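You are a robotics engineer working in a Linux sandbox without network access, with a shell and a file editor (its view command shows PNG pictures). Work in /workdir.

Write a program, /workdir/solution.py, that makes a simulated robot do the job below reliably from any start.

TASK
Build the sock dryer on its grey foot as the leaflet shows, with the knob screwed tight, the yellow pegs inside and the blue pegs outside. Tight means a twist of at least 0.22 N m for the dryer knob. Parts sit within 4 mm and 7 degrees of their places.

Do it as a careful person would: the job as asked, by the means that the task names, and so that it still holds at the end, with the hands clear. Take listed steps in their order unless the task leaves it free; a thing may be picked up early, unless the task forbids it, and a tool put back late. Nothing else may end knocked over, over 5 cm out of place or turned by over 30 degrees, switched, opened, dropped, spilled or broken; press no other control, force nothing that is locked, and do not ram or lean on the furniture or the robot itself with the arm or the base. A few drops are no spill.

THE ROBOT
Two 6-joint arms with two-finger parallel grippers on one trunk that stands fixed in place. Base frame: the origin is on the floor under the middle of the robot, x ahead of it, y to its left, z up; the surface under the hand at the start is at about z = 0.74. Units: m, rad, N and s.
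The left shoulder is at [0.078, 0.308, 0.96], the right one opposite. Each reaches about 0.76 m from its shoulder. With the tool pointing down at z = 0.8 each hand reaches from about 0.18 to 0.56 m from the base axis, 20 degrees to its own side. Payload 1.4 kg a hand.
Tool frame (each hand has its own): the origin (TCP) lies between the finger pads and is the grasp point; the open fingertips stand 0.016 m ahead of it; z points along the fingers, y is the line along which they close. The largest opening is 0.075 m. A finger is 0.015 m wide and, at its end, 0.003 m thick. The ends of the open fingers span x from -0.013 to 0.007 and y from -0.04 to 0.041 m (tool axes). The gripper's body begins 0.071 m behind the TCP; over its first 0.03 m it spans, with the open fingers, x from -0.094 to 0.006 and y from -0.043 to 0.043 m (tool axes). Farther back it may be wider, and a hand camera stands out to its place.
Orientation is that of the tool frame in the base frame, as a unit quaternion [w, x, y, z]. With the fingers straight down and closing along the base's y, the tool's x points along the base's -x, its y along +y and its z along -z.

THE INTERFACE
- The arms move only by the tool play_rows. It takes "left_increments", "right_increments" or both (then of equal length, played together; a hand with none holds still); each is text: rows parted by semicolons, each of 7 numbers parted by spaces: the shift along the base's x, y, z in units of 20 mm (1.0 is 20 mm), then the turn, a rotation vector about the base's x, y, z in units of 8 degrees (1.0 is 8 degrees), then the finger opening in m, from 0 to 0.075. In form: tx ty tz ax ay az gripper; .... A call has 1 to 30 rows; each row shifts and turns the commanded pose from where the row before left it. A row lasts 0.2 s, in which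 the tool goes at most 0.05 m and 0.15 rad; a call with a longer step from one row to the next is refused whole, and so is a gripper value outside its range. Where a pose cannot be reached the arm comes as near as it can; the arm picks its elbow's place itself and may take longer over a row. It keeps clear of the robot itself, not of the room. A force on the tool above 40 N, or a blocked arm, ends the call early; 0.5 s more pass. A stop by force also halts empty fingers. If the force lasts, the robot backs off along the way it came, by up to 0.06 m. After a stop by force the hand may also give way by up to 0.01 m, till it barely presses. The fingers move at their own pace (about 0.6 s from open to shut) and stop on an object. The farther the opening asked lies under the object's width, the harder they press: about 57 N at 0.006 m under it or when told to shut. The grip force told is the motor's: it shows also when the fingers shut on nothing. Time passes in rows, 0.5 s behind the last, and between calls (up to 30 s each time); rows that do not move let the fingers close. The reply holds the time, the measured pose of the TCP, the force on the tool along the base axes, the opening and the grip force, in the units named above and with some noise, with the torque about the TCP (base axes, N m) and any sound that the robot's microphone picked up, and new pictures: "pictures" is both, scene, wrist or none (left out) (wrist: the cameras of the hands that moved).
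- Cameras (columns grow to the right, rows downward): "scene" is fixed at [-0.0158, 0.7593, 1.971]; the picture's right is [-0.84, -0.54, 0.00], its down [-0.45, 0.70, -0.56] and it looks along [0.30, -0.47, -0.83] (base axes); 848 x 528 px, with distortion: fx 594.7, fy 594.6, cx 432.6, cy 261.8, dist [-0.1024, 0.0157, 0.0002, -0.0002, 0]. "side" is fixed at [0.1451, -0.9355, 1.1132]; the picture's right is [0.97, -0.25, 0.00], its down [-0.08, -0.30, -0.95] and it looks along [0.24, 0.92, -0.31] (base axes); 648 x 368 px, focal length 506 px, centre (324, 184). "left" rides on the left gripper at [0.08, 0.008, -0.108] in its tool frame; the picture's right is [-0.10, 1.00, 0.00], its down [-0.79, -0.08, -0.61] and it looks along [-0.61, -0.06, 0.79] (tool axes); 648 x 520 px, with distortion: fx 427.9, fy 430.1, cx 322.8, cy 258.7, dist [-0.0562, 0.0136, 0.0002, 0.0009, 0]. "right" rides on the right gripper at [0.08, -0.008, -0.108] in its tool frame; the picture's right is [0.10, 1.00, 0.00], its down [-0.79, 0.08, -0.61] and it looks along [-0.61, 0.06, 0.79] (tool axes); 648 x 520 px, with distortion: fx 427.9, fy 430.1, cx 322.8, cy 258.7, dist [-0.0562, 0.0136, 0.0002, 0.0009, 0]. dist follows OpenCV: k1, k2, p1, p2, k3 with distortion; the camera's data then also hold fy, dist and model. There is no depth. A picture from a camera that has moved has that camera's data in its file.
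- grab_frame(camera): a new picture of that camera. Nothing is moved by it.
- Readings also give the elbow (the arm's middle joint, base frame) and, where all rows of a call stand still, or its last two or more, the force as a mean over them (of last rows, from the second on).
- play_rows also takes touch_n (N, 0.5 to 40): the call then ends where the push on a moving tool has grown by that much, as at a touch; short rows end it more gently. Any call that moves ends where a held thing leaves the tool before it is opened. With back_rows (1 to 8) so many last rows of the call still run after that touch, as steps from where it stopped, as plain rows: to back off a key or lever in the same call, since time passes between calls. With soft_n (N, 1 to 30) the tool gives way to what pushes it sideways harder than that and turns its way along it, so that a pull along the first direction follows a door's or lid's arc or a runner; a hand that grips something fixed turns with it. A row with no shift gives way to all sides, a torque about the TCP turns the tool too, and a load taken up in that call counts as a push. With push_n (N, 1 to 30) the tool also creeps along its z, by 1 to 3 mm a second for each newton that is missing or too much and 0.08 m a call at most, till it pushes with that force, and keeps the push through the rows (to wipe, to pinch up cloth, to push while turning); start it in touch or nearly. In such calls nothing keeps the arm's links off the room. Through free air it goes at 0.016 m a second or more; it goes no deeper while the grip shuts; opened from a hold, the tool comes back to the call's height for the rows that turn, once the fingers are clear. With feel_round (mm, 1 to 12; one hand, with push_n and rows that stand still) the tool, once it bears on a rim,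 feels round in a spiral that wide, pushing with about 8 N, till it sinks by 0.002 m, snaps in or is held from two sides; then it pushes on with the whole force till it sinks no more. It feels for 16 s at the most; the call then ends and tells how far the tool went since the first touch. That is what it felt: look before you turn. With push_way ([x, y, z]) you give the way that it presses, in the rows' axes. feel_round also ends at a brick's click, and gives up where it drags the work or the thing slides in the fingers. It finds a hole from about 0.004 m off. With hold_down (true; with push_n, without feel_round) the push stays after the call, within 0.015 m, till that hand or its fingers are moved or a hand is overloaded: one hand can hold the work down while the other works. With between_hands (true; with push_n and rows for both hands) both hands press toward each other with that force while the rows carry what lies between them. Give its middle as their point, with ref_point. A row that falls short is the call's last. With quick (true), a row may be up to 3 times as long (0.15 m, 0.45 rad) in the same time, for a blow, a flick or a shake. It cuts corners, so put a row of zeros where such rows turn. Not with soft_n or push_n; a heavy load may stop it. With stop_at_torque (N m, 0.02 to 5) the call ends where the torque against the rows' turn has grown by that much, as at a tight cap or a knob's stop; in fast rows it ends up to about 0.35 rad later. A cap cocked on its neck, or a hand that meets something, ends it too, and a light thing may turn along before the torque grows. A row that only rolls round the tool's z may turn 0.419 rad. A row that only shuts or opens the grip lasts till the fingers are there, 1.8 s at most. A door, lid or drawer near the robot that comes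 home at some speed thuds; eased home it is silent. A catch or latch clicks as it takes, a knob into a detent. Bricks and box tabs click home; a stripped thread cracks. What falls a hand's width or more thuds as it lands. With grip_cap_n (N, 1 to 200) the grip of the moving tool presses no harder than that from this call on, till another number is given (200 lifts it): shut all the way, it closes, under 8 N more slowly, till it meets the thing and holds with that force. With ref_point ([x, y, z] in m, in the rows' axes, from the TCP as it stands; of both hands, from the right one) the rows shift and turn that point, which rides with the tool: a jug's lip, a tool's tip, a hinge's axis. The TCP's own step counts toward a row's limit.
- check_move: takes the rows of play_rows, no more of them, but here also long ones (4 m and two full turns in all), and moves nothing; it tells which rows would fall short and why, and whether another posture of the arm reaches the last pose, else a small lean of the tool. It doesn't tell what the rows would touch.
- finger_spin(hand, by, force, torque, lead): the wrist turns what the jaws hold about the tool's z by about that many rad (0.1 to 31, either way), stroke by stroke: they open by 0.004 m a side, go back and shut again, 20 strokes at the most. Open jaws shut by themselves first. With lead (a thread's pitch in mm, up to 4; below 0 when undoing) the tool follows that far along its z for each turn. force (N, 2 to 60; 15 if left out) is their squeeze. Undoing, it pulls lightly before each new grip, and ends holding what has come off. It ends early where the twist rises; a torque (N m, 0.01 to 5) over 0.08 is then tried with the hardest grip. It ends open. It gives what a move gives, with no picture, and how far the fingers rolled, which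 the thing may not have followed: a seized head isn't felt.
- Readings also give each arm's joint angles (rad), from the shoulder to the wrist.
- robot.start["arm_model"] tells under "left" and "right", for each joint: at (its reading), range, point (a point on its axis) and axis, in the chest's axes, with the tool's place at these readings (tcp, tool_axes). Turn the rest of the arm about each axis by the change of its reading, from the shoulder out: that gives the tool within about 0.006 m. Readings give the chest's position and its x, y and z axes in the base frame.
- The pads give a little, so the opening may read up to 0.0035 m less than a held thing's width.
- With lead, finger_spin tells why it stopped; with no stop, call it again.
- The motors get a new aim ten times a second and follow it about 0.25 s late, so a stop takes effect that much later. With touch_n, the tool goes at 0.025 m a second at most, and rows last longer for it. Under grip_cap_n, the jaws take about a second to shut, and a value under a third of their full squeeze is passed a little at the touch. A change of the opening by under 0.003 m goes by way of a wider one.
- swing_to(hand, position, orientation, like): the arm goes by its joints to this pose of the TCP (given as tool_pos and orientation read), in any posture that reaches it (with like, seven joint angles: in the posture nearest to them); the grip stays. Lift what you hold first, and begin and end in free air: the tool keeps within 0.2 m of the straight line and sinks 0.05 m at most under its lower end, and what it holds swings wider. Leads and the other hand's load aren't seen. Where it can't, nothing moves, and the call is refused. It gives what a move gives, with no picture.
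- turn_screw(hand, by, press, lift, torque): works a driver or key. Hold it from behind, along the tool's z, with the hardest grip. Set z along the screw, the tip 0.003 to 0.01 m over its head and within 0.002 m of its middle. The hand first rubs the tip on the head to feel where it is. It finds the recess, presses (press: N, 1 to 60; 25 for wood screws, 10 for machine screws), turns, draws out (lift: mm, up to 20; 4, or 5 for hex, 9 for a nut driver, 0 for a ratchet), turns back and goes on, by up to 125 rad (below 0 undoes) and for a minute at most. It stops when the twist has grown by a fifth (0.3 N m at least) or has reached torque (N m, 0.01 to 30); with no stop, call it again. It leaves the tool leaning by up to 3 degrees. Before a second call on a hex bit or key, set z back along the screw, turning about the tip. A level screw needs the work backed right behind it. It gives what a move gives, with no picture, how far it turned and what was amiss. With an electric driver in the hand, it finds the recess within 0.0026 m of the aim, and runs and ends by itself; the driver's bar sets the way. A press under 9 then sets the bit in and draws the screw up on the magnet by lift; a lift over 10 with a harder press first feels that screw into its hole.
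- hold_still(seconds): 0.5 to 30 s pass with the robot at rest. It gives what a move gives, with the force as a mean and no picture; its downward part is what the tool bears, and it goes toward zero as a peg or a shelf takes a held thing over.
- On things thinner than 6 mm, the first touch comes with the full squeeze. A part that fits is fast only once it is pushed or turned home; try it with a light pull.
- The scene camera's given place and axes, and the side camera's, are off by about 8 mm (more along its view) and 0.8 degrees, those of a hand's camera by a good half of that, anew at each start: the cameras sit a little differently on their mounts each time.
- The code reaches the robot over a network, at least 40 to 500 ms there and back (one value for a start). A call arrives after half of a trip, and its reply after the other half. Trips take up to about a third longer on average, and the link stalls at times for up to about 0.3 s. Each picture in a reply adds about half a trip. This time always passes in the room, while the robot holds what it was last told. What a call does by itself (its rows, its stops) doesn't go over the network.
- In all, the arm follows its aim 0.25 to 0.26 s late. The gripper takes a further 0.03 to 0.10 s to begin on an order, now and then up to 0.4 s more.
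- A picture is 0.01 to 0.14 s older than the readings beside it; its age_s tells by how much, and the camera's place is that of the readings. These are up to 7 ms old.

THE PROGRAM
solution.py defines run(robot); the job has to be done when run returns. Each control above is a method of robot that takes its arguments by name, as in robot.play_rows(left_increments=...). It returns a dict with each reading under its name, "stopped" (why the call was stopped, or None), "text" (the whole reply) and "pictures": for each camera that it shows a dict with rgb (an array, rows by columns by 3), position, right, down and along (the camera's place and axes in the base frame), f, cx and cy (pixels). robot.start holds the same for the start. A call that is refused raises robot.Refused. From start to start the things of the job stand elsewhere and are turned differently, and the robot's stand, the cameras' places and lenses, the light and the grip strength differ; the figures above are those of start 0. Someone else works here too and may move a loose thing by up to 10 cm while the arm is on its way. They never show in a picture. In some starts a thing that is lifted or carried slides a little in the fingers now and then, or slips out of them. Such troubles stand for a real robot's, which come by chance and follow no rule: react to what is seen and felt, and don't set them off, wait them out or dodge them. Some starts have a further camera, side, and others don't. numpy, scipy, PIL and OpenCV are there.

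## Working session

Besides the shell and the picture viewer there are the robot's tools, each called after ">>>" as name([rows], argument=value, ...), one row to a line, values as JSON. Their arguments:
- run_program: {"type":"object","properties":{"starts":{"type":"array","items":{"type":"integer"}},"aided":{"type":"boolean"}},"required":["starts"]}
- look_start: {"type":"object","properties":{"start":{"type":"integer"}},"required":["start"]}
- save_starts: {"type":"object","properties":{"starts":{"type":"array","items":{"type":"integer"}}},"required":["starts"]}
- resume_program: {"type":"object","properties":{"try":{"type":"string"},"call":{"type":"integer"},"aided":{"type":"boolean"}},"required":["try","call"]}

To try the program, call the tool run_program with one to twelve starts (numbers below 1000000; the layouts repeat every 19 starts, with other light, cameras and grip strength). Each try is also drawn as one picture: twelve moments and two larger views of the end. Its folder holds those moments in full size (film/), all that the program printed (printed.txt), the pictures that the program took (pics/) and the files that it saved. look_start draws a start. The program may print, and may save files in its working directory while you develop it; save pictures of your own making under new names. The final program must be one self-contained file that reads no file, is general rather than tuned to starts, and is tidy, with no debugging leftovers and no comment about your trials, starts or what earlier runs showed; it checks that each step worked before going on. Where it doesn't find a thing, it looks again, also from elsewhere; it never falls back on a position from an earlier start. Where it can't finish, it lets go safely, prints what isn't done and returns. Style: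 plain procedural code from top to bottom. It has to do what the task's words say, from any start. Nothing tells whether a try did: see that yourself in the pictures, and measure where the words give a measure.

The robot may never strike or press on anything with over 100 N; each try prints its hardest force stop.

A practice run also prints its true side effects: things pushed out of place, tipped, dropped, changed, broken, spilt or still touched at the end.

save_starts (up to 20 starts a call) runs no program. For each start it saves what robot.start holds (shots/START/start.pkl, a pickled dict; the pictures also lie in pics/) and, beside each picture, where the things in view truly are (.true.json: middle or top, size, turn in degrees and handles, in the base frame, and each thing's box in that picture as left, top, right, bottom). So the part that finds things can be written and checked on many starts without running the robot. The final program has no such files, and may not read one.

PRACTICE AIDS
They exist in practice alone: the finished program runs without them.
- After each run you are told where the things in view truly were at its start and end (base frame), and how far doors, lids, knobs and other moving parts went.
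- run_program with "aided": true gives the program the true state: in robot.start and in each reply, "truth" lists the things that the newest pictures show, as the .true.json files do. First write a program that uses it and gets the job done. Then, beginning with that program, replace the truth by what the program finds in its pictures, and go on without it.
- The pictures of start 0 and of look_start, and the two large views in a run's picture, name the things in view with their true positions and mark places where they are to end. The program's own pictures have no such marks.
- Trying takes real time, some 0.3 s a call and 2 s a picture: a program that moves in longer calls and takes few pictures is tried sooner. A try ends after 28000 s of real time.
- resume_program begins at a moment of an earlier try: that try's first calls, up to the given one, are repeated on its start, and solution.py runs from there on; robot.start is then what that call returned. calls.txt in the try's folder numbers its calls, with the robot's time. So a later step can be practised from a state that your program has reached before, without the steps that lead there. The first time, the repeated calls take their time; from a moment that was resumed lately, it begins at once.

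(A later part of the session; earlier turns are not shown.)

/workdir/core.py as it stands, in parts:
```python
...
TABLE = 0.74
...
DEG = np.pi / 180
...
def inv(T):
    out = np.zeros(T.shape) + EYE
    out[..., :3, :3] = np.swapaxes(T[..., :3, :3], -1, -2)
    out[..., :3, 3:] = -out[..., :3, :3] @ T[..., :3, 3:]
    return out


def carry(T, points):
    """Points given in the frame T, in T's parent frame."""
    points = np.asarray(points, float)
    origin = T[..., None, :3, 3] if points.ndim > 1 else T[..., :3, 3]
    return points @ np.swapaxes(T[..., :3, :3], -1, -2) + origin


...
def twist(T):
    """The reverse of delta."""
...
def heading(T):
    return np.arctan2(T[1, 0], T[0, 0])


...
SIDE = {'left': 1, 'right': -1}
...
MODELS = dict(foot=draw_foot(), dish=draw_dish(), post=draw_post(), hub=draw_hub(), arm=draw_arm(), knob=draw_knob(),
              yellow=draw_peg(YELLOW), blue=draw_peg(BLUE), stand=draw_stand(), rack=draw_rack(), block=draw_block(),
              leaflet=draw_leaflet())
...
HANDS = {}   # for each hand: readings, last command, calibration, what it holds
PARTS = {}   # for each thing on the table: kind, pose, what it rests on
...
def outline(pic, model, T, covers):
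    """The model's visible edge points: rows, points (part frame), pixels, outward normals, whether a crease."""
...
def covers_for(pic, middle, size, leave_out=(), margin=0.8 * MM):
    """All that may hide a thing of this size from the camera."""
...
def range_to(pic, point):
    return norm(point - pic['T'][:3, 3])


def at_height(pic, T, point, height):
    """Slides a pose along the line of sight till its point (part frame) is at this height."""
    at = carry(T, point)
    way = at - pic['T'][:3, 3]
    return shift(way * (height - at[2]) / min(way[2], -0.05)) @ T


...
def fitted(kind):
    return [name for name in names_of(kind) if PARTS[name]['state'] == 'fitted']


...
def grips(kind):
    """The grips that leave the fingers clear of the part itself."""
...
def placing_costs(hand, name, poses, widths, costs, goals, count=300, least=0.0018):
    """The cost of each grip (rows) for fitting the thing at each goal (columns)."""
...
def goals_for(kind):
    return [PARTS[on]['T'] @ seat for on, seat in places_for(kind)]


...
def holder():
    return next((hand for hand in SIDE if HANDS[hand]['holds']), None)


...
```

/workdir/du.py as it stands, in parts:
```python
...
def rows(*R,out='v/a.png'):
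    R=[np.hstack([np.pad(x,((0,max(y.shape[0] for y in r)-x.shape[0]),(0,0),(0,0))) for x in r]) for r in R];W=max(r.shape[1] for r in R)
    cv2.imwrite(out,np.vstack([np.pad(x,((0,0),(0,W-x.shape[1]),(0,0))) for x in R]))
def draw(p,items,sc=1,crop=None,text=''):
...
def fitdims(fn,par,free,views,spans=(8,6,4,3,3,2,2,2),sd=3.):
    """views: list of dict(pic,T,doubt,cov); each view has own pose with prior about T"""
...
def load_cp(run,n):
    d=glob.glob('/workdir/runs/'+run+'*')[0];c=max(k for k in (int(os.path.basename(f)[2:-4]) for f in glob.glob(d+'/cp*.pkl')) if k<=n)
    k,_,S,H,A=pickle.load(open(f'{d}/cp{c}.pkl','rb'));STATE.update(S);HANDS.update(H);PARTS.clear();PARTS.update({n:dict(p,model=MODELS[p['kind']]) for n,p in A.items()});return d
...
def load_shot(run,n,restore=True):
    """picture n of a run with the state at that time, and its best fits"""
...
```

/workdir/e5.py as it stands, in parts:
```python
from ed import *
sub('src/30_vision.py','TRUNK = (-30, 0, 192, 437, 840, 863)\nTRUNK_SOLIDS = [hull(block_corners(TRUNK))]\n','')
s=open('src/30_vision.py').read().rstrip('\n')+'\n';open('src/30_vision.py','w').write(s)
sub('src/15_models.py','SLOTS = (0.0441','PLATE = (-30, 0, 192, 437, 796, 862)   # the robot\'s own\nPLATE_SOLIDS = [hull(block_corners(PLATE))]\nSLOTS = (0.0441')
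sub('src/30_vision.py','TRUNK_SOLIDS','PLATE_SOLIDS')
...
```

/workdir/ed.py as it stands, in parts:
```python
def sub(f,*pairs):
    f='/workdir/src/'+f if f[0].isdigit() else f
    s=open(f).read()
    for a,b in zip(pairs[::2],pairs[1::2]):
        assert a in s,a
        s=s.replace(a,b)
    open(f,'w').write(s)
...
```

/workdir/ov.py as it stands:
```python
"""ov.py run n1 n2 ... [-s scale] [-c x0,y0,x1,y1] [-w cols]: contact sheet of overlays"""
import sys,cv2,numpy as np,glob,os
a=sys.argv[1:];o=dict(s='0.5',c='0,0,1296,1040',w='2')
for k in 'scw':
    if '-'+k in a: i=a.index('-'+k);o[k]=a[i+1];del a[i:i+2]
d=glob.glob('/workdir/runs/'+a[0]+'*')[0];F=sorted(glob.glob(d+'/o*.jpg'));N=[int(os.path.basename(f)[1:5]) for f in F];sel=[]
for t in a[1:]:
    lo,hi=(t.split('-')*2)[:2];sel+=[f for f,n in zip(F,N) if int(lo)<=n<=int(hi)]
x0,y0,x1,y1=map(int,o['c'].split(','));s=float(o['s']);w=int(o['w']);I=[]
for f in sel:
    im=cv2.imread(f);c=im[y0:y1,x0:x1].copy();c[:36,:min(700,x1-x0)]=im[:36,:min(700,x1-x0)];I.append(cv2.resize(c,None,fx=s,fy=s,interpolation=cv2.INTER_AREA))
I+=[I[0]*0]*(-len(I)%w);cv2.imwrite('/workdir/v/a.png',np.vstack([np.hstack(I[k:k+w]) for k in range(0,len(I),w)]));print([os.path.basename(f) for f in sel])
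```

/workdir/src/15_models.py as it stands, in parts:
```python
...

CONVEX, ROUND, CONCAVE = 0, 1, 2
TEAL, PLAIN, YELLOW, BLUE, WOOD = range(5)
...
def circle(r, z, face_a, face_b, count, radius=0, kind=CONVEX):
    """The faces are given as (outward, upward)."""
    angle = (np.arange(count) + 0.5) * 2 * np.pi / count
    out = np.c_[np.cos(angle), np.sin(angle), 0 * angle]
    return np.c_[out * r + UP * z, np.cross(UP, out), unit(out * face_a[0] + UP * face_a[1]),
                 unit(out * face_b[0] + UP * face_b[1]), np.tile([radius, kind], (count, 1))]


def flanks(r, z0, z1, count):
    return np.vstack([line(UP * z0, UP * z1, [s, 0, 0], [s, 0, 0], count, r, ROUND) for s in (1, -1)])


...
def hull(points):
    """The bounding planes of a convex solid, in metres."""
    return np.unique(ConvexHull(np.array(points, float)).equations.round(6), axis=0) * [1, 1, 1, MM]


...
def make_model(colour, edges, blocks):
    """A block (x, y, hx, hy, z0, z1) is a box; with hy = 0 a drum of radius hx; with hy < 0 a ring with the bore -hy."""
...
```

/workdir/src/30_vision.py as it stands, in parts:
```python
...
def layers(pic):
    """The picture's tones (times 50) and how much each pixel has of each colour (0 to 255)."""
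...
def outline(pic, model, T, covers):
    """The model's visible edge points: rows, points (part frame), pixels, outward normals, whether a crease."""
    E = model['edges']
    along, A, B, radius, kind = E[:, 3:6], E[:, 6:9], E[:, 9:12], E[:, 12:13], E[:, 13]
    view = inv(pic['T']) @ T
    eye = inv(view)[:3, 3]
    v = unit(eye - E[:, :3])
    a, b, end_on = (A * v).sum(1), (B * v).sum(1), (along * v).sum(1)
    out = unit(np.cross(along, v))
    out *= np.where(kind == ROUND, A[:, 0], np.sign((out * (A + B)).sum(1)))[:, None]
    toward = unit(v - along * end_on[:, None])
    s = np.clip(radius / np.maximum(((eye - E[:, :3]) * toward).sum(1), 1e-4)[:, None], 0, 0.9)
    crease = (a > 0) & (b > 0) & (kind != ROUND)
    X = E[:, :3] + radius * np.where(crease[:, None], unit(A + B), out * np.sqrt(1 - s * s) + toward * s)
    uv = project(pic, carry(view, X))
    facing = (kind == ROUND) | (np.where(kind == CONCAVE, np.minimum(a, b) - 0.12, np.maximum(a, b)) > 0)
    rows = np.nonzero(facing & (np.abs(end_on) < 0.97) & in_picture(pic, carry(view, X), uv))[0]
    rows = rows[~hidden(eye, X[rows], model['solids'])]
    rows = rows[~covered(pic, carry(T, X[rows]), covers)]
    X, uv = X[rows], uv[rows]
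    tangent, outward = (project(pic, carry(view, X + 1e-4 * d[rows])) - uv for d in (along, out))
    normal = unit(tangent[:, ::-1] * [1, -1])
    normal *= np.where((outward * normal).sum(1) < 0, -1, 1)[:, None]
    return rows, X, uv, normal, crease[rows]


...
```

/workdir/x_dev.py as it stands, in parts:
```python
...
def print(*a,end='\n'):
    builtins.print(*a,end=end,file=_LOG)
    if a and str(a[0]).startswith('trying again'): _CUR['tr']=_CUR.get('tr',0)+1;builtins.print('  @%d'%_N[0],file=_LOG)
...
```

```bash
cd /workdir && awk '/step knob 1/,/step yellow 1/' runs/019_start57/log.txt | cut -c1-170 | head -90
```

```text
== step knob 1 call 366 pics 86 cpu 60
take knob right 1.1
  SLID knob [ 4. -6. -0.] 65
    align r 59 45 n13     align l 79 64 n26 [-8.9 -1.5 -1.8 -0.   0.1  0.1]
    align r 58 60 n18 [ 2.1 -0.8 -1.4  0.   0.3  0.7]

  peck knob r [-0.6  1.2 11.9]    [5.1 0.4 6.6] [2. 3. 4.]    align r 71 83 n26 [ 0.4  3.2 -1.8  0.1 -0.1 -0.2]
  thread [ 5.2 -4.5  8.1]

  out    [-1.6 -0.1 17.5] [-2. -3. -2.]    align r 62 90 n25 [-0.7 -0.5 -0.   0.1  0.3 -1.1]

  peck knob r [-0.3 -0.4 11.7]    [3.6 0.9 8.2] [1. 2. 2.]    align r 68 85 n27 [ 0.3  3.2 -0.5 -0.1 -0.1 -0.2]
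  thread [ 4.3 -5.5  8.5]

  out    [-1.6 -0.4 16.5] [-2. -2. -2.]    align r 66 93 n27 [-0.2 -1.2 -0.6  0.1  0.5 -3.4]
    align l 73 95 n27 [ 0.  -2.5  1.9  0.1  0.1 -4. ]

  peck knob r [-0.1  0.4 11.7]    [2.9 0.7 7.7] [2. 3. 3.]  SLID knob [-0.  3.  4.] 67
    align r 67 81 n25 [ 0.7  2.2 -1.5 -0.  -0.1 -0.2]
  thread [ 5.9 -6.2  5.9]

  out    [-1.4  0.6 17.6] [-2. -2. -1.]  SLID knob [ 2. -6. -4.] 67
    align r 67 84 n24 [ 0.1 -0.5 -0.4  0.   0.1 -0.9]

  peck knob r [-1.3  0.6 11.6]    [ 4.4  0.7 10.5] [1. 2. 5.]    align r 59 77 n25 [ 0.2  1.9  0.2  0.1 -0.1 -0.2]
  thread [ 5.6 -8.   9.8]

  out    [-1.8  0.6 17.7] [-1. -1. -2.]    align r 59 69 n23 [ 1.  -1.3 -1.2 -0.   0.2 -2.2]

  peck knob r [-0.5  0.5 12.4]    [ 5.1  0.4 10.8] [2. 2. 5.]  SLID knob [-1.  5.  5.] 64
    align r 64 60 n19 [-0.5  1.   0.5  0.  -0.  -0.1]
  thread [ 7.4 -9.9  7.1]

  out    [-1.2  0.7 18. ] [-2. -1. -2.]  again hub 57 [1.4 0.8 0.  0.  0.  9.5]
trying again: the knob does not go in
  @449
  SLID knob [ 2. -6. -5.] 69
    align r 69 74 n30 [-0.  -4.2 -0.3 -0.   0.1 -0.1]
  SLID knob [-2.  3. -2.] 68
    align r 68 99 n27 [-0.9  0.6  0.2 -0.  -0.1 -1.1]

  peck knob r [ 0.8 -0.1 12.6]    [5.1 0.2 9.1] [1. 3. 5.]    align r 62 88 n29 [-0.1  1.5  0.8  0.1  0.  -0.1]
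  thread [ 6.3 -5.2  8.1]

  out    [-0.6  0.2 18.4] [-2. -2. -1.]    align r 66 91 n27 [ 0.8 -0.8 -1.   0.1  0.3 -1.1]

  peck knob r [-0.7 -0.3 12.6]    [ 5.4  1.2 11.1] [2. 3. 5.]    align r 66 90 n29 [-0.5  2.2  0.8  0.  -0.  -0.2]
  thread [ 6.2 -9.   9.1]

  out    [-0.4 -0.  19.9] [-3. -2. -2.]    align r 59 87 n29 [ 0.5 -1.3 -1.   0.   0.4 -1.8]
    align l 70 93 n25 [ 0.5 -4.1  2.7 -0.2 -0.1 -6. ]

  peck knob r [-0.3 -0.5 11.9]    [3.5 0.7 8.4] [3. 2. 3.]    align r 57 68 n22 [-0.2  4.5 -1.  -0.  -0.  -0.3]
  thread [ 3.1 -8.1  8.7]

  out    [-1.6  0.5 19.9] [-2. -1. -1.]    align r 60 73 n24 [ 0.9 -1.3 -1.5  0.2  0.4 -1.5]

  peck knob r [ 0.4 -0.2 11.9]    [ 4.   0.  11.1] [1. 1. 4.]  SLID knob [-2.  2. -3.] 65
    align r 65 55 n18 [-0.4  1.1  0.6  0.1 -0.  -0.1]
  thread [  7.6 -10.5   9.2]

  out    [-0.7  0.  19.3] [-2. -1. -1.]    align r 58 73 n22 [-0.7 -0.8 -0.2 -0.   0.2 -2. ]

  peck knob r [ 0.1  0.4 12.5]    [ 3.8  1.4 10.5] [2. 1. 2.]    align r 66 51 n15     align l 87 77 n22 [ 0.6 -4.   1.8 -0.   0.   0.1]
  thread [ 5.9  0.6 10.7]

  out    [-1.9 -1.  20.9] [-2. -2. -2.]trying again: cannot see the hub
  @516
    align r 68 60 n18 [ 0.6  0.6 -0.8  0.1  0.1  0.1]
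    align r 63 68 n18 [-0.1  0.5 -0.1  0.   0.1 -0.1]

  peck knob r [-0.1 -0.3 12. ]    [ 3.  -0.2  9.7] [3. 1. 3.]    align r 65 70 n20 [-0.3  2.3  0.1  0.1 -0.  -0.1]
  thread [ 4.  -4.5 10.6]

  out    [-1.6 -0.  19.4] [-2. -3. -3.]    align r 68 65 n19 [ 0.1 -0.5 -0.6  0.   0.4 -0.8]

  peck knob r [-0.1  1.1 12.3]    [ 4.4  0.1 10. ] [1. 2. 4.]    align r 67 70 n20 [ 0.2  0.4  0.3 -0.  -0.1 -0. ]
  thread [ 6.8 -5.4  9. ]

  out    [-0.7  0.3 19.2] [-2. -2. -1.]    align r 68 63 n18 [-0.1 -0.6 -0.5 -0.   0.4 -1.2]
    align l 63 80 n24 [ 0.1 -2.4  2.2  0.1  0.1 -2.7]

  peck knob r [-0.4  0.1 11.8]    [3.4 0.9 8.4] [3. 1. 4.]    align r 67 56 n17     align l 84 62 n23 [-1.4 -0.8 -0.5 -0.  -0.   0.1]
  thread [ 3.7 -3.2  9.9]

  out    [-0.7 -0.2 20.1] [-2. -2. -2.]    align r 61 52 n14     align l 69 61 n24 [-0.9  0.1  1.2 -0.1  0.  -0.4]

  peck knob r [-0.2  0.  11.4]    [-0.8 -0.8  7.1] [3. 1. 4.]    align r 60 51 n13     align l 93 68 n20 [ 2.   0.4  0.5 -0.  -0.   0. ]
  thread [0.5 0.2 7.4]
    check knob 59 55 [ 0.  -0.2  6.7]
```

```bash
cd /workdir && ls runs/019_start57/o0{3,4}*.jpg | sed 's/.*\/o//;s/.jpg//' | tr '\n' ' ' && python ov.py 019_start57 366-392 -s 0.42 -w 3
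```

```text
0303 0312 0316 0319 0325 0327 0330 0338 0341 0344 0346 0348 0355 0359 0362 0364 0366 0369 0377 0379 0381 0383 0393 0396 0405 0408 0410 0420 0424 0433 0436 0445 0448 0449 0451 0453 0463 0466 0475 0478 0480 0488 0491 0497 ['o0366.jpg', 'o0369.jpg', 'o0377.jpg', 'o0379.jpg', 'o0381.jpg', 'o0383.jpg']
```

View /workdir/v/a.png

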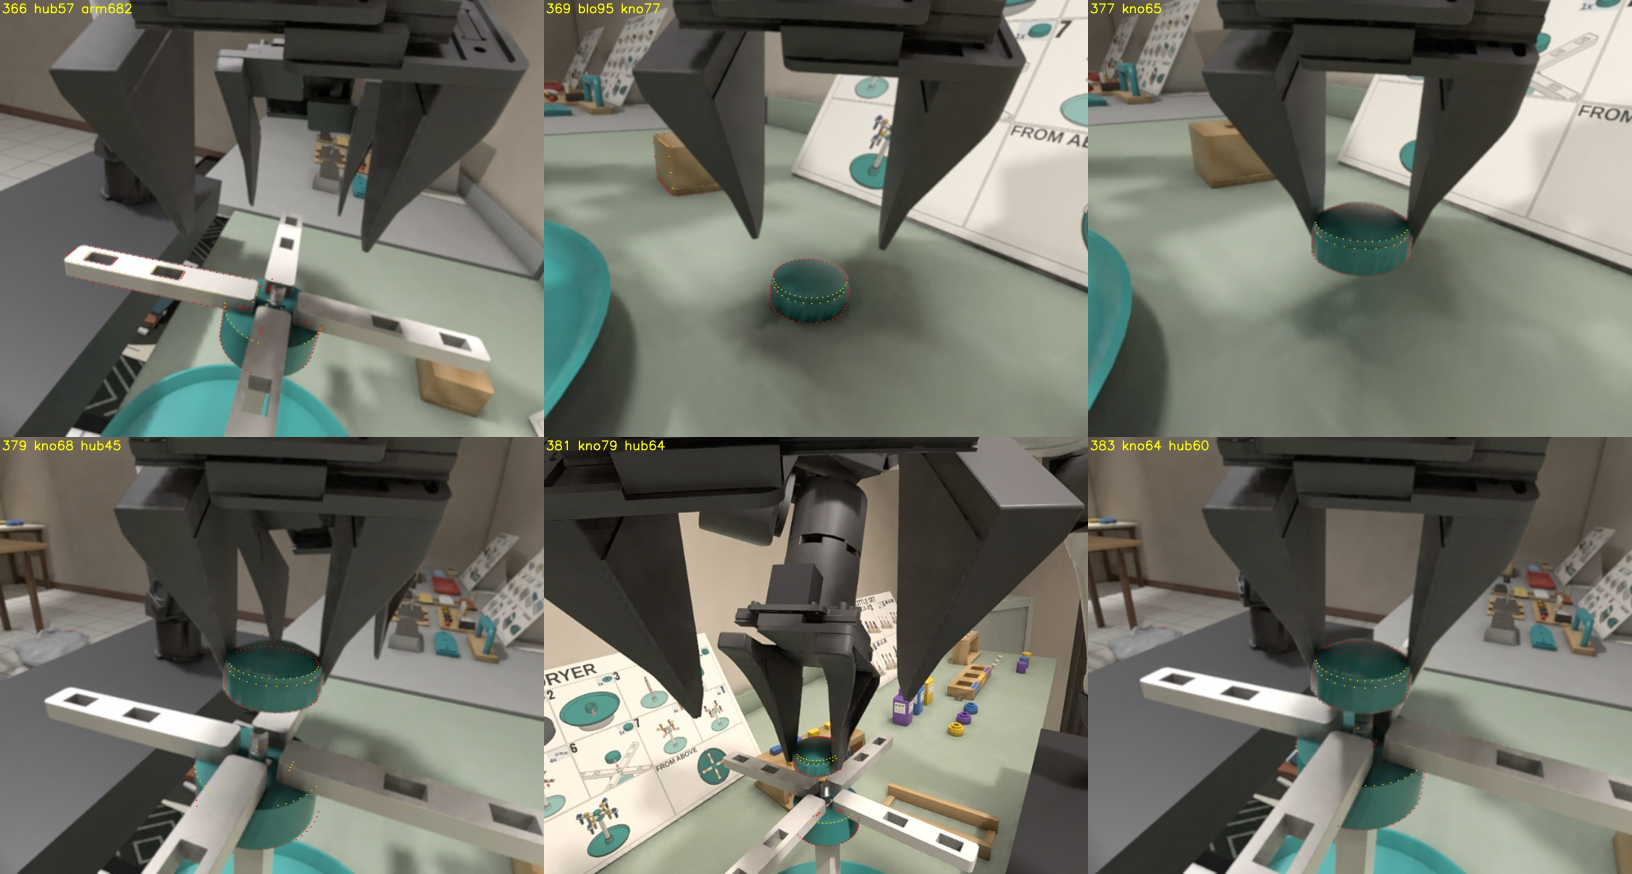

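```bash
cd /workdir && cat > t50.py <<'E'
from du import *
R=[]
for run,ns in (('019_start57',(369,377,383,393)),):
    r=[];r2=[]
    for n in ns:
        p,f=load_shot(run,n);k=f['kno']
        r.append(draw(p,[(MODELS['knob'],k['T'],k['cov'])],3,(200,170),str(n)))
        p2=dict(p,rgb=(255*(p['rgb']/255.)**0.6).astype(np.uint8))
        i,X,uv,nn,cr=outline(p,MODELS['knob'],k['T'],k['cov']);c=((uv.min(0)+uv.max(0))/2).astype(int)
        im=cv2.resize(p2['rgb'][c[1]-57:c[1]+57,c[0]-67:c[0]+67,::-1],(400,340),interpolation=cv2.INTER_CUBIC)[::-1,::-1]
        r2.append(im)
        print(n,twist(inv(p['tool'])@k['T'])*[1e3,1e3,1e3,57,57,57],p['width'])
    R+=[r,r2]
rows(*R)
E
python t50.py
```

```text
369 [   9.58    4.41   61.89   57.98 -138.47  -15.52] 0.0517
377 [   9.92    0.42   14.21   57.87 -138.86  -15.21] 0.0371
383 [   8.31    0.53   16.22   58.92 -141.26  -13.98] 0.0371
393 [   9.58    0.54   14.76   58.4  -140.03  -14.61] 0.0371
```

View /workdir/v/a.png

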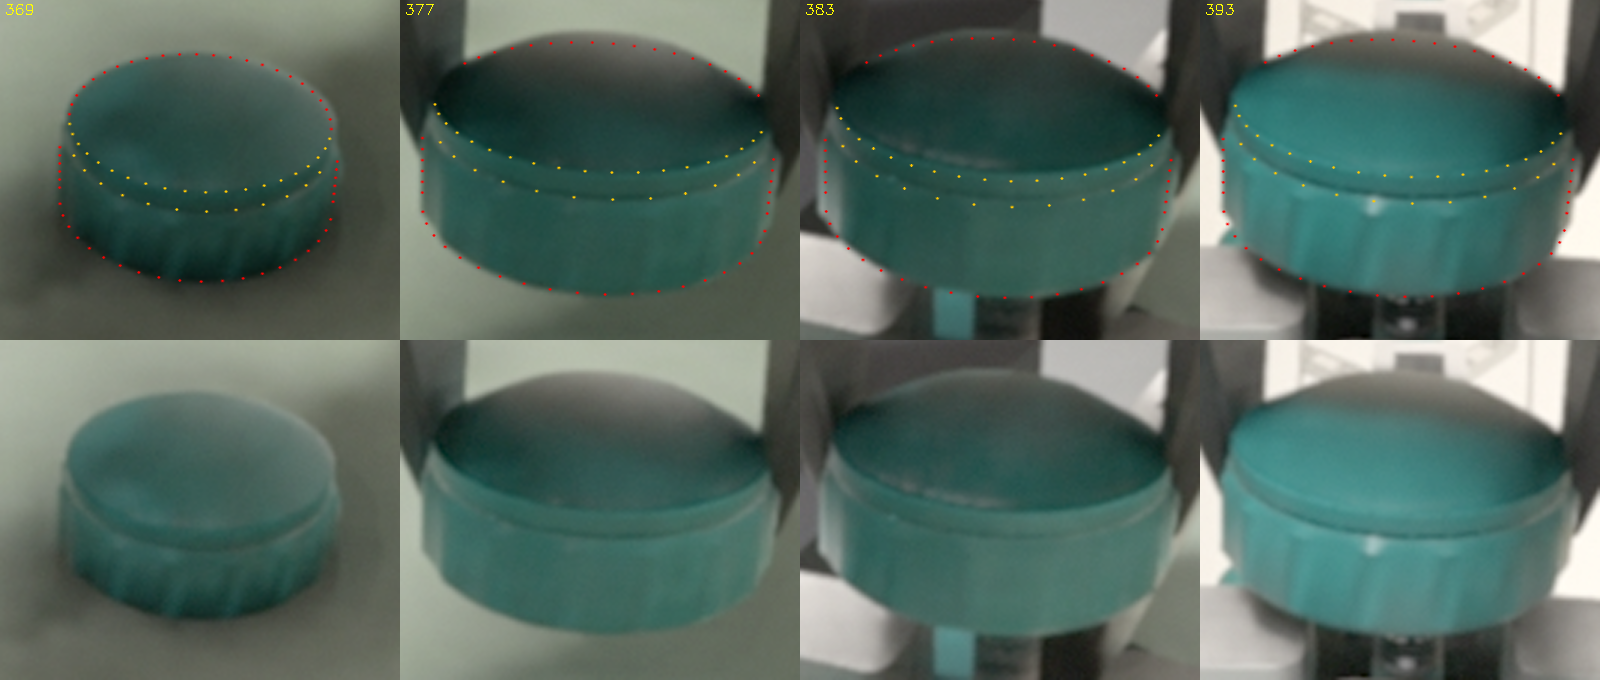

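```bash
cd /workdir && python - <<'E'
from ed import *
sub('src/15_models.py',"CONVEX, ROUND, CONCAVE = 0, 1, 2","CONVEX, ROUND, CONCAVE, SMOOTH = range(4)")
sub('src/30_vision.py',"""    facing = (kind == ROUND) | (np.where(kind == CONCAVE, np.minimum(a, b) - 0.12, np.maximum(a, b)) > 0)
""","""    facing = np.choose(kind.astype(int), [np.maximum(a, b), 1, np.minimum(a, b) - 0.12, -a * b]) > 0
""")
E
python build.py x_dev.py; cat > t51.py <<'E'
from du import *
def knob(rf=19.7,zf=10.2,rc=18.7,zc=13.2,r1=13,z1=16,r2=6,z2=17.6,top=18,zb=0):
    prof=np.array([(rc,zc),(r1,z1),(r2,z2),(0,top)]);n=[(b[1]-a[1],a[0]-b[0]) for a,b in zip(prof,prof[1:])]
    m=make_model(TEAL,[circle(rf,zb,(1,0),(0,-1),44),flanks(rf,0,zf,6),circle(rc,zc,(1,0),n[0],60),circle(rc,zf,(1,0),(1,0.5),30,kind=CONCAVE),
       circle(r1,z1,n[0],n[1],44,kind=SMOOTH),circle(r2,z2,n[1],n[2],22,kind=SMOOTH)],[(0,0,19.5,0,0,10),(0,0,18.2,0,10,13),(0,0,7,0,13,17)])
    a=np.arange(24)*np.pi/12
    m['solids']=m['solids'][:2]+[hull([((r-.2)*np.cos(t),(r-.2)*np.sin(t),z) for r,z in prof[:-1] for t in a]+[(0,0,top-.2)])]
    return m
if __name__=='__main__':
  V=[]
  for s in (48,50,51,52,53,54,56,57):
    run='019_start%d'%s;k=0
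    for f in sorted(glob.glob('runs/%s/f*.pkl'%run)):
        D=pickle.load(open(f,'rb'));n=int(f[-8:-4])
        if 'kno' in D['fits'] and n>15 and D['fits']['kno']['match']>.55:
            p,F=load_shot(run,n);k=F['kno'];st=PARTS['knob']['state']
            if range_to(p,k['T'][:3,3])>.3: continue
            layers(p);p['rgb']=p['rgb'][:,:,:1]
            held=st=='held'
            if held and sum(v['s']==s and v['st']=='held' for v in V)>=4: continue
            V.append(dict(pic=p,T=k['T'] if held or st!='loose' else PARTS['knob']['T'],doubt=[.004]*3+[.1,.1,1e-4] if held else [.003,.003,.002,.012,.012,1e-4] ,cov=k['cov'],s=s,n=n,st=st))
            if st=='loose':
                V[-1]['T']=at_height(p,k['T'],np.zeros(3),TABLE)
  print(len(V),[(v['s'],v['n'],v['st'][0]) for v in V])
  pickle.dump(V,open('v/knob.pkl','wb'))
E
python t51.py
```

```text
2618 linesTraceback (most recent call last):
  File "/workdir/t51.py", line 16, in <module>
    p,F=load_shot(run,n);k=F['kno'];st=PARTS['knob']['state']
                                       ~~~~~^^^^^^^^
KeyError: 'knob'
```

```bash
cd /workdir && sed -i "s/k=F\['kno'\];st=PARTS\['knob'\]\['state'\]/k=F['kno'];st=PARTS.get('knob',{}).get('state')\n            if not st: continue/" t51.py && python t51.py && cat > t52.py <<'E'
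from t51 import *
V=pickle.load(open('v/knob.pkl','rb'))
par=dict(rf=19.7,zf=10.2,rc=18.7,zc=13.2,r1=13,z1=16,r2=6,z2=17.6,top=18,zb=0)
par=fitdims(knob,par,['rf','zf','zc','z1','z2'],V,spans=(5,4,3,3,2,2,2))
for v in V: v['T']=v['fit']
par=fitdims(knob,par,['rf','zf','zc','z1','z2'],V,spans=(3,2,2,2))
m=knob(**par);H=[v for v in V if v['st']=='held'][::3][:8]+[v for v in V if v['st']!='held'][::6][:4]
I=[draw(v['pic'],[(m,v['fit'],v['cov'])],2.5,(180,150),'%d %d'%(v['s'],v['n'])) for v in H]
rows(I[:4],I[4:8],I[8:])
E
python t52.py
```

```text
68 [(48, 18, 'l'), (48, 23, 'h'), (48, 30, 'l'), (48, 130, 'l'), (48, 302, 'l'), (48, 308, 'l'), (48, 313, 'h'), (48, 315, 'h'), (48, 317, 'h'), (48, 329, 'f'), (48, 423, 'f'), (50, 76, 'l'), (50, 394, 'l'), (50, 402, 'h'), (50, 404, 'h'), (50, 406, 'h'), (50, 415, 'h'), (50, 419, 'f'), (50, 514, 'f'), (51, 303, 'l'), (51, 313, 'h'), (51, 315, 'h'), (51, 317, 'h'), (51, 323, 'h'), (51, 327, 'f'), (51, 422, 'f'), (52, 501, 'l'), (52, 507, 'h'), (52, 510, 'h'), (52, 515, 'h'), (52, 525, 'h'), (52, 657, 'f'), (53, 393, 'l'), (53, 546, 'l'), (53, 554, 'h'), (53, 558, 'h'), (53, 560, 'h'), (53, 569, 'h'), (53, 573, 'f'), (53, 668, 'f'), (54, 289, 'l'), (54, 333, 'l'), (54, 340, 'h'), (54, 343, 'h'), (54, 345, 'h'), (54, 354, 'h'), (54, 358, 'f'), (54, 454, 'f'), (56, 18, 'l'), (56, 39, 'l'), (56, 44, 'h'), (56, 51, 'l'), (56, 200, 'l'), (56, 341, 'l'), (56, 346, 'h'), (56, 349, 'h'), (56, 351, 'h'), (56, 364, 'f'), (56, 459, 'f'), (57, 18, 'l'), (57, 38, 'l'), (57, 369, 'l'), (57, 377, 'h'), (57, 379, 'h'), (57, 383, 'h'), (57, 393, 'h'), (57, 578, 'f'), (57, 675, 'f')]
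{'rf': 19.64, 'zf': 9.95, 'rc': 18.7, 'zc': 13.12, 'r1': 13.0, 'z1': 16.42, 'r2': 6.0, 'z2': 17.6, 'top': 18.0, 'zb': 0.0} sd [0.04 0.07 0.05 0.09 3.  ] res 0.41 68
{'rf': 19.56, 'zf': 9.84, 'rc': 18.7, 'zc': 13.01, 'r1': 13.0, 'z1': 16.34, 'r2': 6.0, 'z2': 17.6, 'top': 18.0, 'zb': 0.0} sd [0.04 0.07 0.05 0.09 3.  ] res 0.36 68Traceback (most recent call last):
  File "/workdir/t52.py", line 8, in <module>
    I=[draw(v['pic'],[(m,v['fit'],v['cov'])],2.5,(180,150),'%d %d'%(v['s'],v['n'])) for v in H]
       ~~~~^^^^^^^^^^^^^^^^^^^^^^^^^^^^^^^^^^^^^^^^^^^^^^^^^^^^^^^^^^^^^^^^^^^^^^^^
  File "/workdir/du.py", line 15, in draw
    im=np.pad(im,((crop[1],)*2,(crop[0],)*2,(0,0)))[c[1]:c[1]+2*crop[1],c[0]:c[0]+2*crop[0]]
       ~~~~~~^^^^^^^^^^^^^^^^^^^^^^^^^^^^^^^^^^^^^^
    pad_width = _as_pairs(pad_width, array.ndim, as_index=True)
    return np.broadcast_to(x, (ndim, 2)).tolist()
           ~~~~~~~~~~~~~~~^^^^^^^^^^^^^^
    return _broadcast_to(array, shape, subok=subok, readonly=True)
    it = np.nditer(
        (array,), flags=['multi_index', 'refs_ok', 'zerosize_ok'] + extras,
        op_flags=['readonly'], itershape=shape, order='C')
ValueError: operands could not be broadcast together with remapped shapes [original->remapped]: (3,2)  and requested shape (2,2)
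```

View /workdir/v/a.png

```text
The path /workdir/v/a.png does not exist. Please provide a valid path.
```

```bash
cd /workdir && cat > t52.py <<'E'
from t51 import *
V=pickle.load(open('v/knob.pkl','rb'))
par=dict(rf=19.56,zf=9.84,rc=18.7,zc=13.0,r1=13,z1=16.34,r2=6,z2=17.6,top=18,zb=0)
for v in V: v['doubt']=[.01]*3+list(v['doubt'][3:])
par=fitdims(knob,par,['rf','zf','zc','z1','z2'],V,spans=(4,3,2,2,2))
print([(v['s'],round((v['fit'][2,3]-TABLE)*1e3,1),round((v['pic']['T'][2,3]-TABLE)*1e3)) for v in V if v['st']=='loose'])
m=knob(**par);H=[v for v in V if v['st']=='held'][::3][:8]+[v for v in V if v['st']!='held'][::6][:4]
for v in H: v['pic']['rgb']=load_shot('019_start%d'%v['s'],v['n'],False)[0]['rgb']
I=[draw(v['pic'],[(m,v['fit'],v['cov'])],2.5,(180,150),'%d %d'%(v['s'],v['n'])) for v in H]
rows(I[:4],I[4:8],I[8:])
E
python t52.py
```

```text
{'rf': 19.48, 'zf': 9.94, 'rc': 18.7, 'zc': 12.94, 'r1': 13.0, 'z1': 16.3, 'r2': 6.0, 'z2': 17.6, 'top': 18.0, 'zb': 0.0} sd [0.04 0.07 0.05 0.09 3.  ] res 0.37 68
[(48, np.float64(6.0), 187), (48, np.float64(1.6), 184), (48, np.float64(0.3), 144), (48, np.float64(0.6), 116), (48, np.float64(0.7), 117), (50, np.float64(1.3), 198), (50, np.float64(1.8), 143), (51, np.float64(-1.6), 138), (52, np.float64(0.8), 119), (53, np.float64(2.4), 170), (53, np.float64(2.5), 132), (54, np.float64(-1.1), 139), (54, np.float64(-0.0), 116), (56, np.float64(3.3), 190), (56, np.float64(5.7), 179), (56, np.float64(4.8), 179), (56, np.float64(5.1), 182), (56, np.float64(2.5), 113), (57, np.float64(3.6), 170), (57, np.float64(1.9), 191), (57, np.float64(1.2), 109)]
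```

View /workdir/v/a.png

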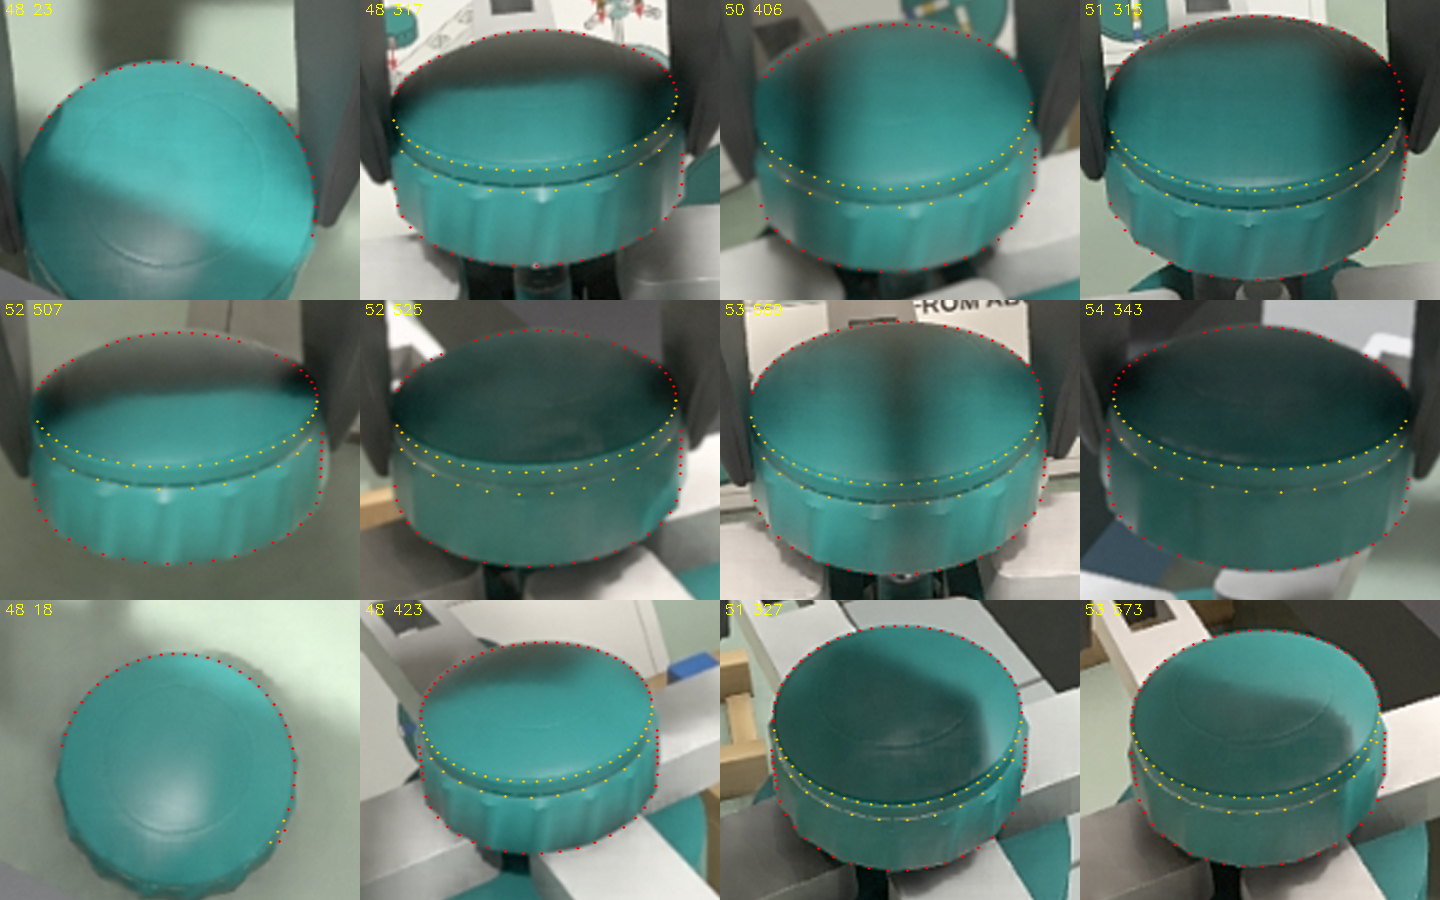

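```bash
cd /workdir && for s in 48 49 50 51 52 53 54 55 56 57; do echo "-- $s: $(grep -E '^(take|aside|trying|== step)' runs/019_start$s/log.txt | sed -E 's/== step (.*) call ([0-9]+).*/#\1@\2/; s/trying again:/!!/; s/ left / L/; s/ right / R/; s/^take //' | grep -vE '^#(yellow|blue|tight|dish|post|hub)' | grep -vE '^(yellow|blue)' | tr '\n' '|' | cut -c1-620)"; done; tail -12 dry.py
```

```text
-- 48: #the foot@15|aside knob L0.7|dish L0.3|post L0.2|hub L0.5|#arm 1@153|arm0 R0.5|#arm 2@182|arm1 R1.9|#arm 3@211|arm2 R1.4|#arm 4@254|arm3 R2.6|!! no way to hand the arm3 over|#knob 1@299|knob L0.9|!! the knob is not where it was|knob L0.9|#the last look@645|!! cannot see the hub|!! cannot see the hub|!! cannot see the hub|!! cannot see the hub|#end@671|
-- 49: #the foot@15|aside hub L0.5|!! the hub is not where it was|aside hub L0.5|!! cannot see the hub in the fingers|!! stopped on the way: the arm fell short|!! stopped on the way: the arm fell short|!! stopped on the way: the arm fell short|!! stopped on the way: the arm fell short|!! stopped on the way: the arm fell short|!! stopped on the way: the arm fell short|!! stopped on the way: the arm fell short|!! stopped on the way: the arm fell short|!! stopped on the way: the arm fell short|!! stopped on the way: the arm fell short|!! stopped on the way: the arm fell short|!! stopped on the way: the arm fell short|!! st
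-- 50: #the foot@21|aside arm3 R0.7|!! cannot see the arm3 in the fingers|aside arm3 R0.6|!! cannot see the arm3 in the fingers|aside arm3 R0.6|!! the foot is not where it was|dish L0.3|post L0.2|hub L0.5|#arm 1@208|arm1 R0.6|#arm 2@240|arm0 R1.5|#arm 3@285|arm3 L2.0|#arm 4@329|aside arm2 R6.1|arm2 R1.7|#knob 1@391|knob L0.9|#the last look@805|!! cannot see the hub|!! cannot see the hub|!! cannot see the hub|!! cannot see the hub|!! cannot see the hub|!! cannot see the hub|!! cannot see the hub|!! cannot see the hub|!! cannot see the hub|!! cannot see the hub|!! cannot see the hub|!! cannot see the hub|
-- 51: #the foot@17|aside arm3 R0.6|dish L0.3|post L0.7|hub L1.8|#arm 1@158|arm0 R0.5|#arm 2@189|arm2 L0.9|#arm 3@222|arm1 R0.9|#arm 4@258|arm3 R1.4|#knob 1@300|knob L0.8|#the last look@732|!! cannot see the hub|!! cannot see the hub|#end@748|
-- 52: #the foot@21|aside arm3 R0.6|dish L0.3|post L0.2|hub L0.5|#arm 1@299|arm0 R1.5|#arm 2@344|arm2 R2.2|#arm 3@388|arm3 R1.3|#arm 4@427|aside arm1 R5.5|arm1 R2.8|!! the arm1 has shifted in the fingers|!! no way to hand the arm1 over|!! no way to hand the arm1 over|!! no way to hand the arm1 over|arm1 R1.1|#knob 1@498|knob L1.0|#the last look@887|!! cannot see the hub|!! cannot see the hub|!! cannot see the hub|!! cannot see the hub|!! cannot see the hub|!! cannot see the hub|!! cannot see the hub|!! cannot see the hub|!! cannot see the hub|!! cannot see the hub|!! cannot see the hub|!! cannot see the hub|
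-- 53: #the foot@15|aside hub R0.5|aside arm2 L0.7|aside arm3 R1.2|dish L0.3|!! the dish slipped out of the Lhand|dish L0.3|post L0.2|hub R0.5|#arm 1@203|arm0 R2.0|#arm 2@252|arm1 R1.4|!! the Lhand cannot see the arm1|!! the Lhand cannot see the arm1|!! the Lhand cannot see the arm1|!! the Lhand cannot see the arm1|!! the arm1 is not where it was|arm2 L1.2|!! the Rhand cannot see the arm2|!! the Rhand cannot see the arm2|#arm 3@345|arm3 R1.6|#arm 4@389|aside arm1 L2.4|aside arm1 L1.0|aside arm1 L1.0|arm1 L3.5|!! no way to hand the arm1 over|!! no way to hand the arm1 over|!! no way to hand the arm1 over|!! no way to han
-- 54: #the foot@18|aside arm2 R0.5|dish L0.3|post L0.5|hub L0.5|#arm 1@155|arm1 R0.4|#arm 2@186|arm0 R0.7|#arm 3@221|arm2 R1.5|#arm 4@286|arm3 R2.0|#knob 1@330|knob R0.9|#the last look@678|#end@684|
-- 55: #the foot@15|!! the foot is not where it was|dish L0.3|post L0.2|hub L0.5|#arm 1@217|arm1 R0.5|#arm 2@269|arm0 R1.3|#arm 3@314|arm2 R1.4|#arm 4@360|arm3 R1.3|!! cannot reach the place of the arm|!! no way to hand the arm3 over|!! no way to hand the arm3 over|!! no way to hand the arm3 over|!! no place to lay the arm3 down|!! no place to lay the arm3 down|!! no place to lay the arm3 down|!! no way to hand the arm3 over|!! no way to hand the arm3 over|!! no way to hand the arm3 over|!! no way to hand the arm3 over|!! no place to lay the arm3 down|!! no place to lay the arm3 down|!! no place to lay the arm3 down|!! 
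-- 56: #the foot@15|aside knob R0.6|!! the knob is not where it was|aside arm2 L0.7|aside knob R0.5|dish L0.3|post L0.3|hub L0.5|#arm 1@171|arm1 R0.5|#arm 2@197|arm0 R1.6|#arm 3@237|arm2 L1.8|!! the Rhand cannot see the arm2|!! the Rhand cannot see the arm2|!! the Rhand cannot see the arm2|#arm 4@293|arm3 R2.3|#knob 1@338|knob R0.9|#the last look@687|!! cannot see the hub|!! cannot see the hub|!! cannot see the hub|!! cannot see the hub|!! cannot see the hub|!! cannot see the hub|!! cannot see the hub|#end@733|
-- 57: #the foot@15|aside arm3 L0.5|dish L0.3|post L0.5|hub L0.7|#arm 1@161|arm1 R0.5|#arm 2@210|arm0 R0.5|#arm 3@265|arm2 L1.6|#arm 4@316|arm3 L3.6|#knob 1@366|knob R1.1|!! the knob does not go in|#the last look@952|!! cannot see the hub|!! cannot see the hub|!! cannot see the hub|!! cannot see the hub|!! cannot see the hub|!! cannot see the hub|!! cannot see the hub|!! cannot see the hub|#end@1002|
core.lowest_seen=lambda *a:0;core.find_dryer=lambda:None;core.lean_on_knob=lambda *a:1;core.search=lambda *a,**k:None;core.traceback=traceback
core.see_held=lambda pic:dict(score=1,match=1,T=PARTS[HANDS[pic['hand']]['holds']]['T'])
core.observe=lambda pic,name,*a,**k:dict(score=1,match=1,count=99,T=PARTS[name]['T'])
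core.align=lambda h,on,pic:on!='foot' or pic['hand']!=h
_t=core.tighten
def tight():
    WIDTH.update(left=.039,right=.039);_t()
core.tighten=tight
_e=core.enter_place;_lead=core.lead_for
core.lead_for=lambda *a:0*_lead(*a)
def ent(*a): _e(*a);return True
core.enter_place=ent
```

```bash
cd /workdir && cat > t53.py <<'E'
from du import *
for run,n in (('019_start53',203),('019_start52',299),('019_start50',208)):
    load_cp(run,n);tb=grips('arm');some=np.nonzero(np.isfinite(tb['placing']))[0];G=goals_for('arm')
    print(run,PARTS['hub']['T'][:3,3])
    for g in G:
        o=[]
        for h in SIDE:
            c=placing_costs(h,'arm0',tb['pose'][some],tb['width'][some],(tb['cost']+tb['placing'])[some],[g],1800)[:,0]
            ok=np.isfinite(c);P=tb['pose'][some][ok];lean=np.round(np.arctan2(-P[:,2,0],-P[:,2,2])/DEG);s=np.sign(P[:,1,1])
            o.append('%s %.1f n%d +[%s] -[%s]'%(h[0],c.min(),ok.sum(),*[('%d..%d'%(lean[s==k].min(),lean[s==k].max()) if (s==k).any() else '') for k in (1,-1)]))
        print('  %4d'%(heading(g)/DEG),o)
E
python t53.py; for s in 48 50 51 52 53 54 55 56 57; do python - <<E
from du import *
load_cp('019_start$s',9999);print($s,[(n,int(heading(PARTS[n]['T'])/DEG)) for n in fitted('arm')])
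E
done
```

```text
019_start53 [0.29 0.01 0.93]
    -1 ['l 0.3 n98 +[10..60] -[]', 'r 0.4 n84 +[20..60] -[]']
    88 ['l 0.3 n121 +[-20..-10] -[0..60]', 'r 0.4 n84 +[20..60] -[]']
   178 ['l 0.3 n85 +[-20..10] -[0..50]', 'r 0.5 n61 +[-20..0] -[10..50]']
   -91 ['l 0.3 n98 +[10..60] -[]', 'r 0.3 n100 +[] -[10..60]']
019_start52 [0.29 0.03 0.93]
    -1 ['l 0.4 n91 +[10..60] -[]', 'r 0.4 n88 +[20..60] -[-20..-20]']
    88 ['l 0.3 n117 +[-20..-10] -[0..60]', 'r 0.4 n84 +[20..60] -[]']
   178 ['l 0.4 n62 +[-20..0] -[0..40]', 'r 0.6 n53 +[-20..0] -[10..40]']
   -91 ['l 0.4 n91 +[10..60] -[]', 'r 0.3 n101 +[] -[0..60]']
019_start50 [0.29 0.02 0.94]
   -91 ['l 0.3 n100 +[10..60] -[]', 'r 0.4 n99 +[] -[10..60]']
    -1 ['l 0.3 n100 +[10..60] -[]', 'r 0.5 n78 +[20..60] -[]']
    88 ['l 0.3 n135 +[-20..0] -[0..60]', 'r 0.4 n81 +[20..60] -[]']
   178 ['l 0.3 n70 +[-20..0] -[0..40]', 'r 0.7 n44 +[-20..-10] -[20..40]']
48 [('arm0', -90), ('arm1', 179), ('arm2', 89), ('arm3', 0)]
50 [('arm0', 90), ('arm1', -89), ('arm2', -178), ('arm3', 1)]
51 [('arm0', -91), ('arm1', 178), ('arm2', -1), ('arm3', 88)]
52 [('arm0', 91), ('arm1', 0), ('arm2', 179), ('arm3', -90)]
53 [('arm0', 87), ('arm2', 0), ('arm3', -178), ('arm1', -92)]
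54 [('arm0', 0), ('arm1', 89), ('arm2', 179), ('arm3', -90)]
55 [('arm0', 88), ('arm1', -91), ('arm2', 178)]
56 [('arm0', 88), ('arm1', -91), ('arm2', -1), ('arm3', 178)]
57 [('arm0', -89), ('arm1', 0), ('arm2', 90), ('arm3', -179)]
```

```bash
cd /workdir && grep -A1 -E 'cannot see the (arm|hub).? in|hand cannot see' runs/019_start{49,50,53,56}/log.txt | grep '@' | sed 's/runs.019_start//;s/.log.txt-//' | tr '\n' ' '; cat > t54.py <<'E'
from du import *
I=[]
for a in sys.argv[1:]:
    s,n=map(int,a.split(':'));run='019_start%d'%s
    p,F=load_shot(run,n);h=holder();H=HANDS[h];m=PARTS[H['holds']]['model'];T=p['tool' if p['hand']==h else 'other_tool']@H['grasp']
    I.append(draw(p,[(m,T,covers_for(p,carry(T,m['middle']),m['size'],[H['holds']],0))],0.8,None,a))
I+=[I[0]*0]*(-len(I)%3)
rows(*[I[k:k+3] for k in range(0,len(I),3)])
E
sed -i '1i import sys' t54.py
```

```text
49  @29 50  @29 50  @44 53  @265 53  @269 53  @274 53  @279 53  @311 53  @317 56  @254 56  @258 56  @263 
```

```bash
cd /workdir && python t54.py 49:29 50:29 50:44 53:265 53:311 56:254
```

```text
(no output)
```

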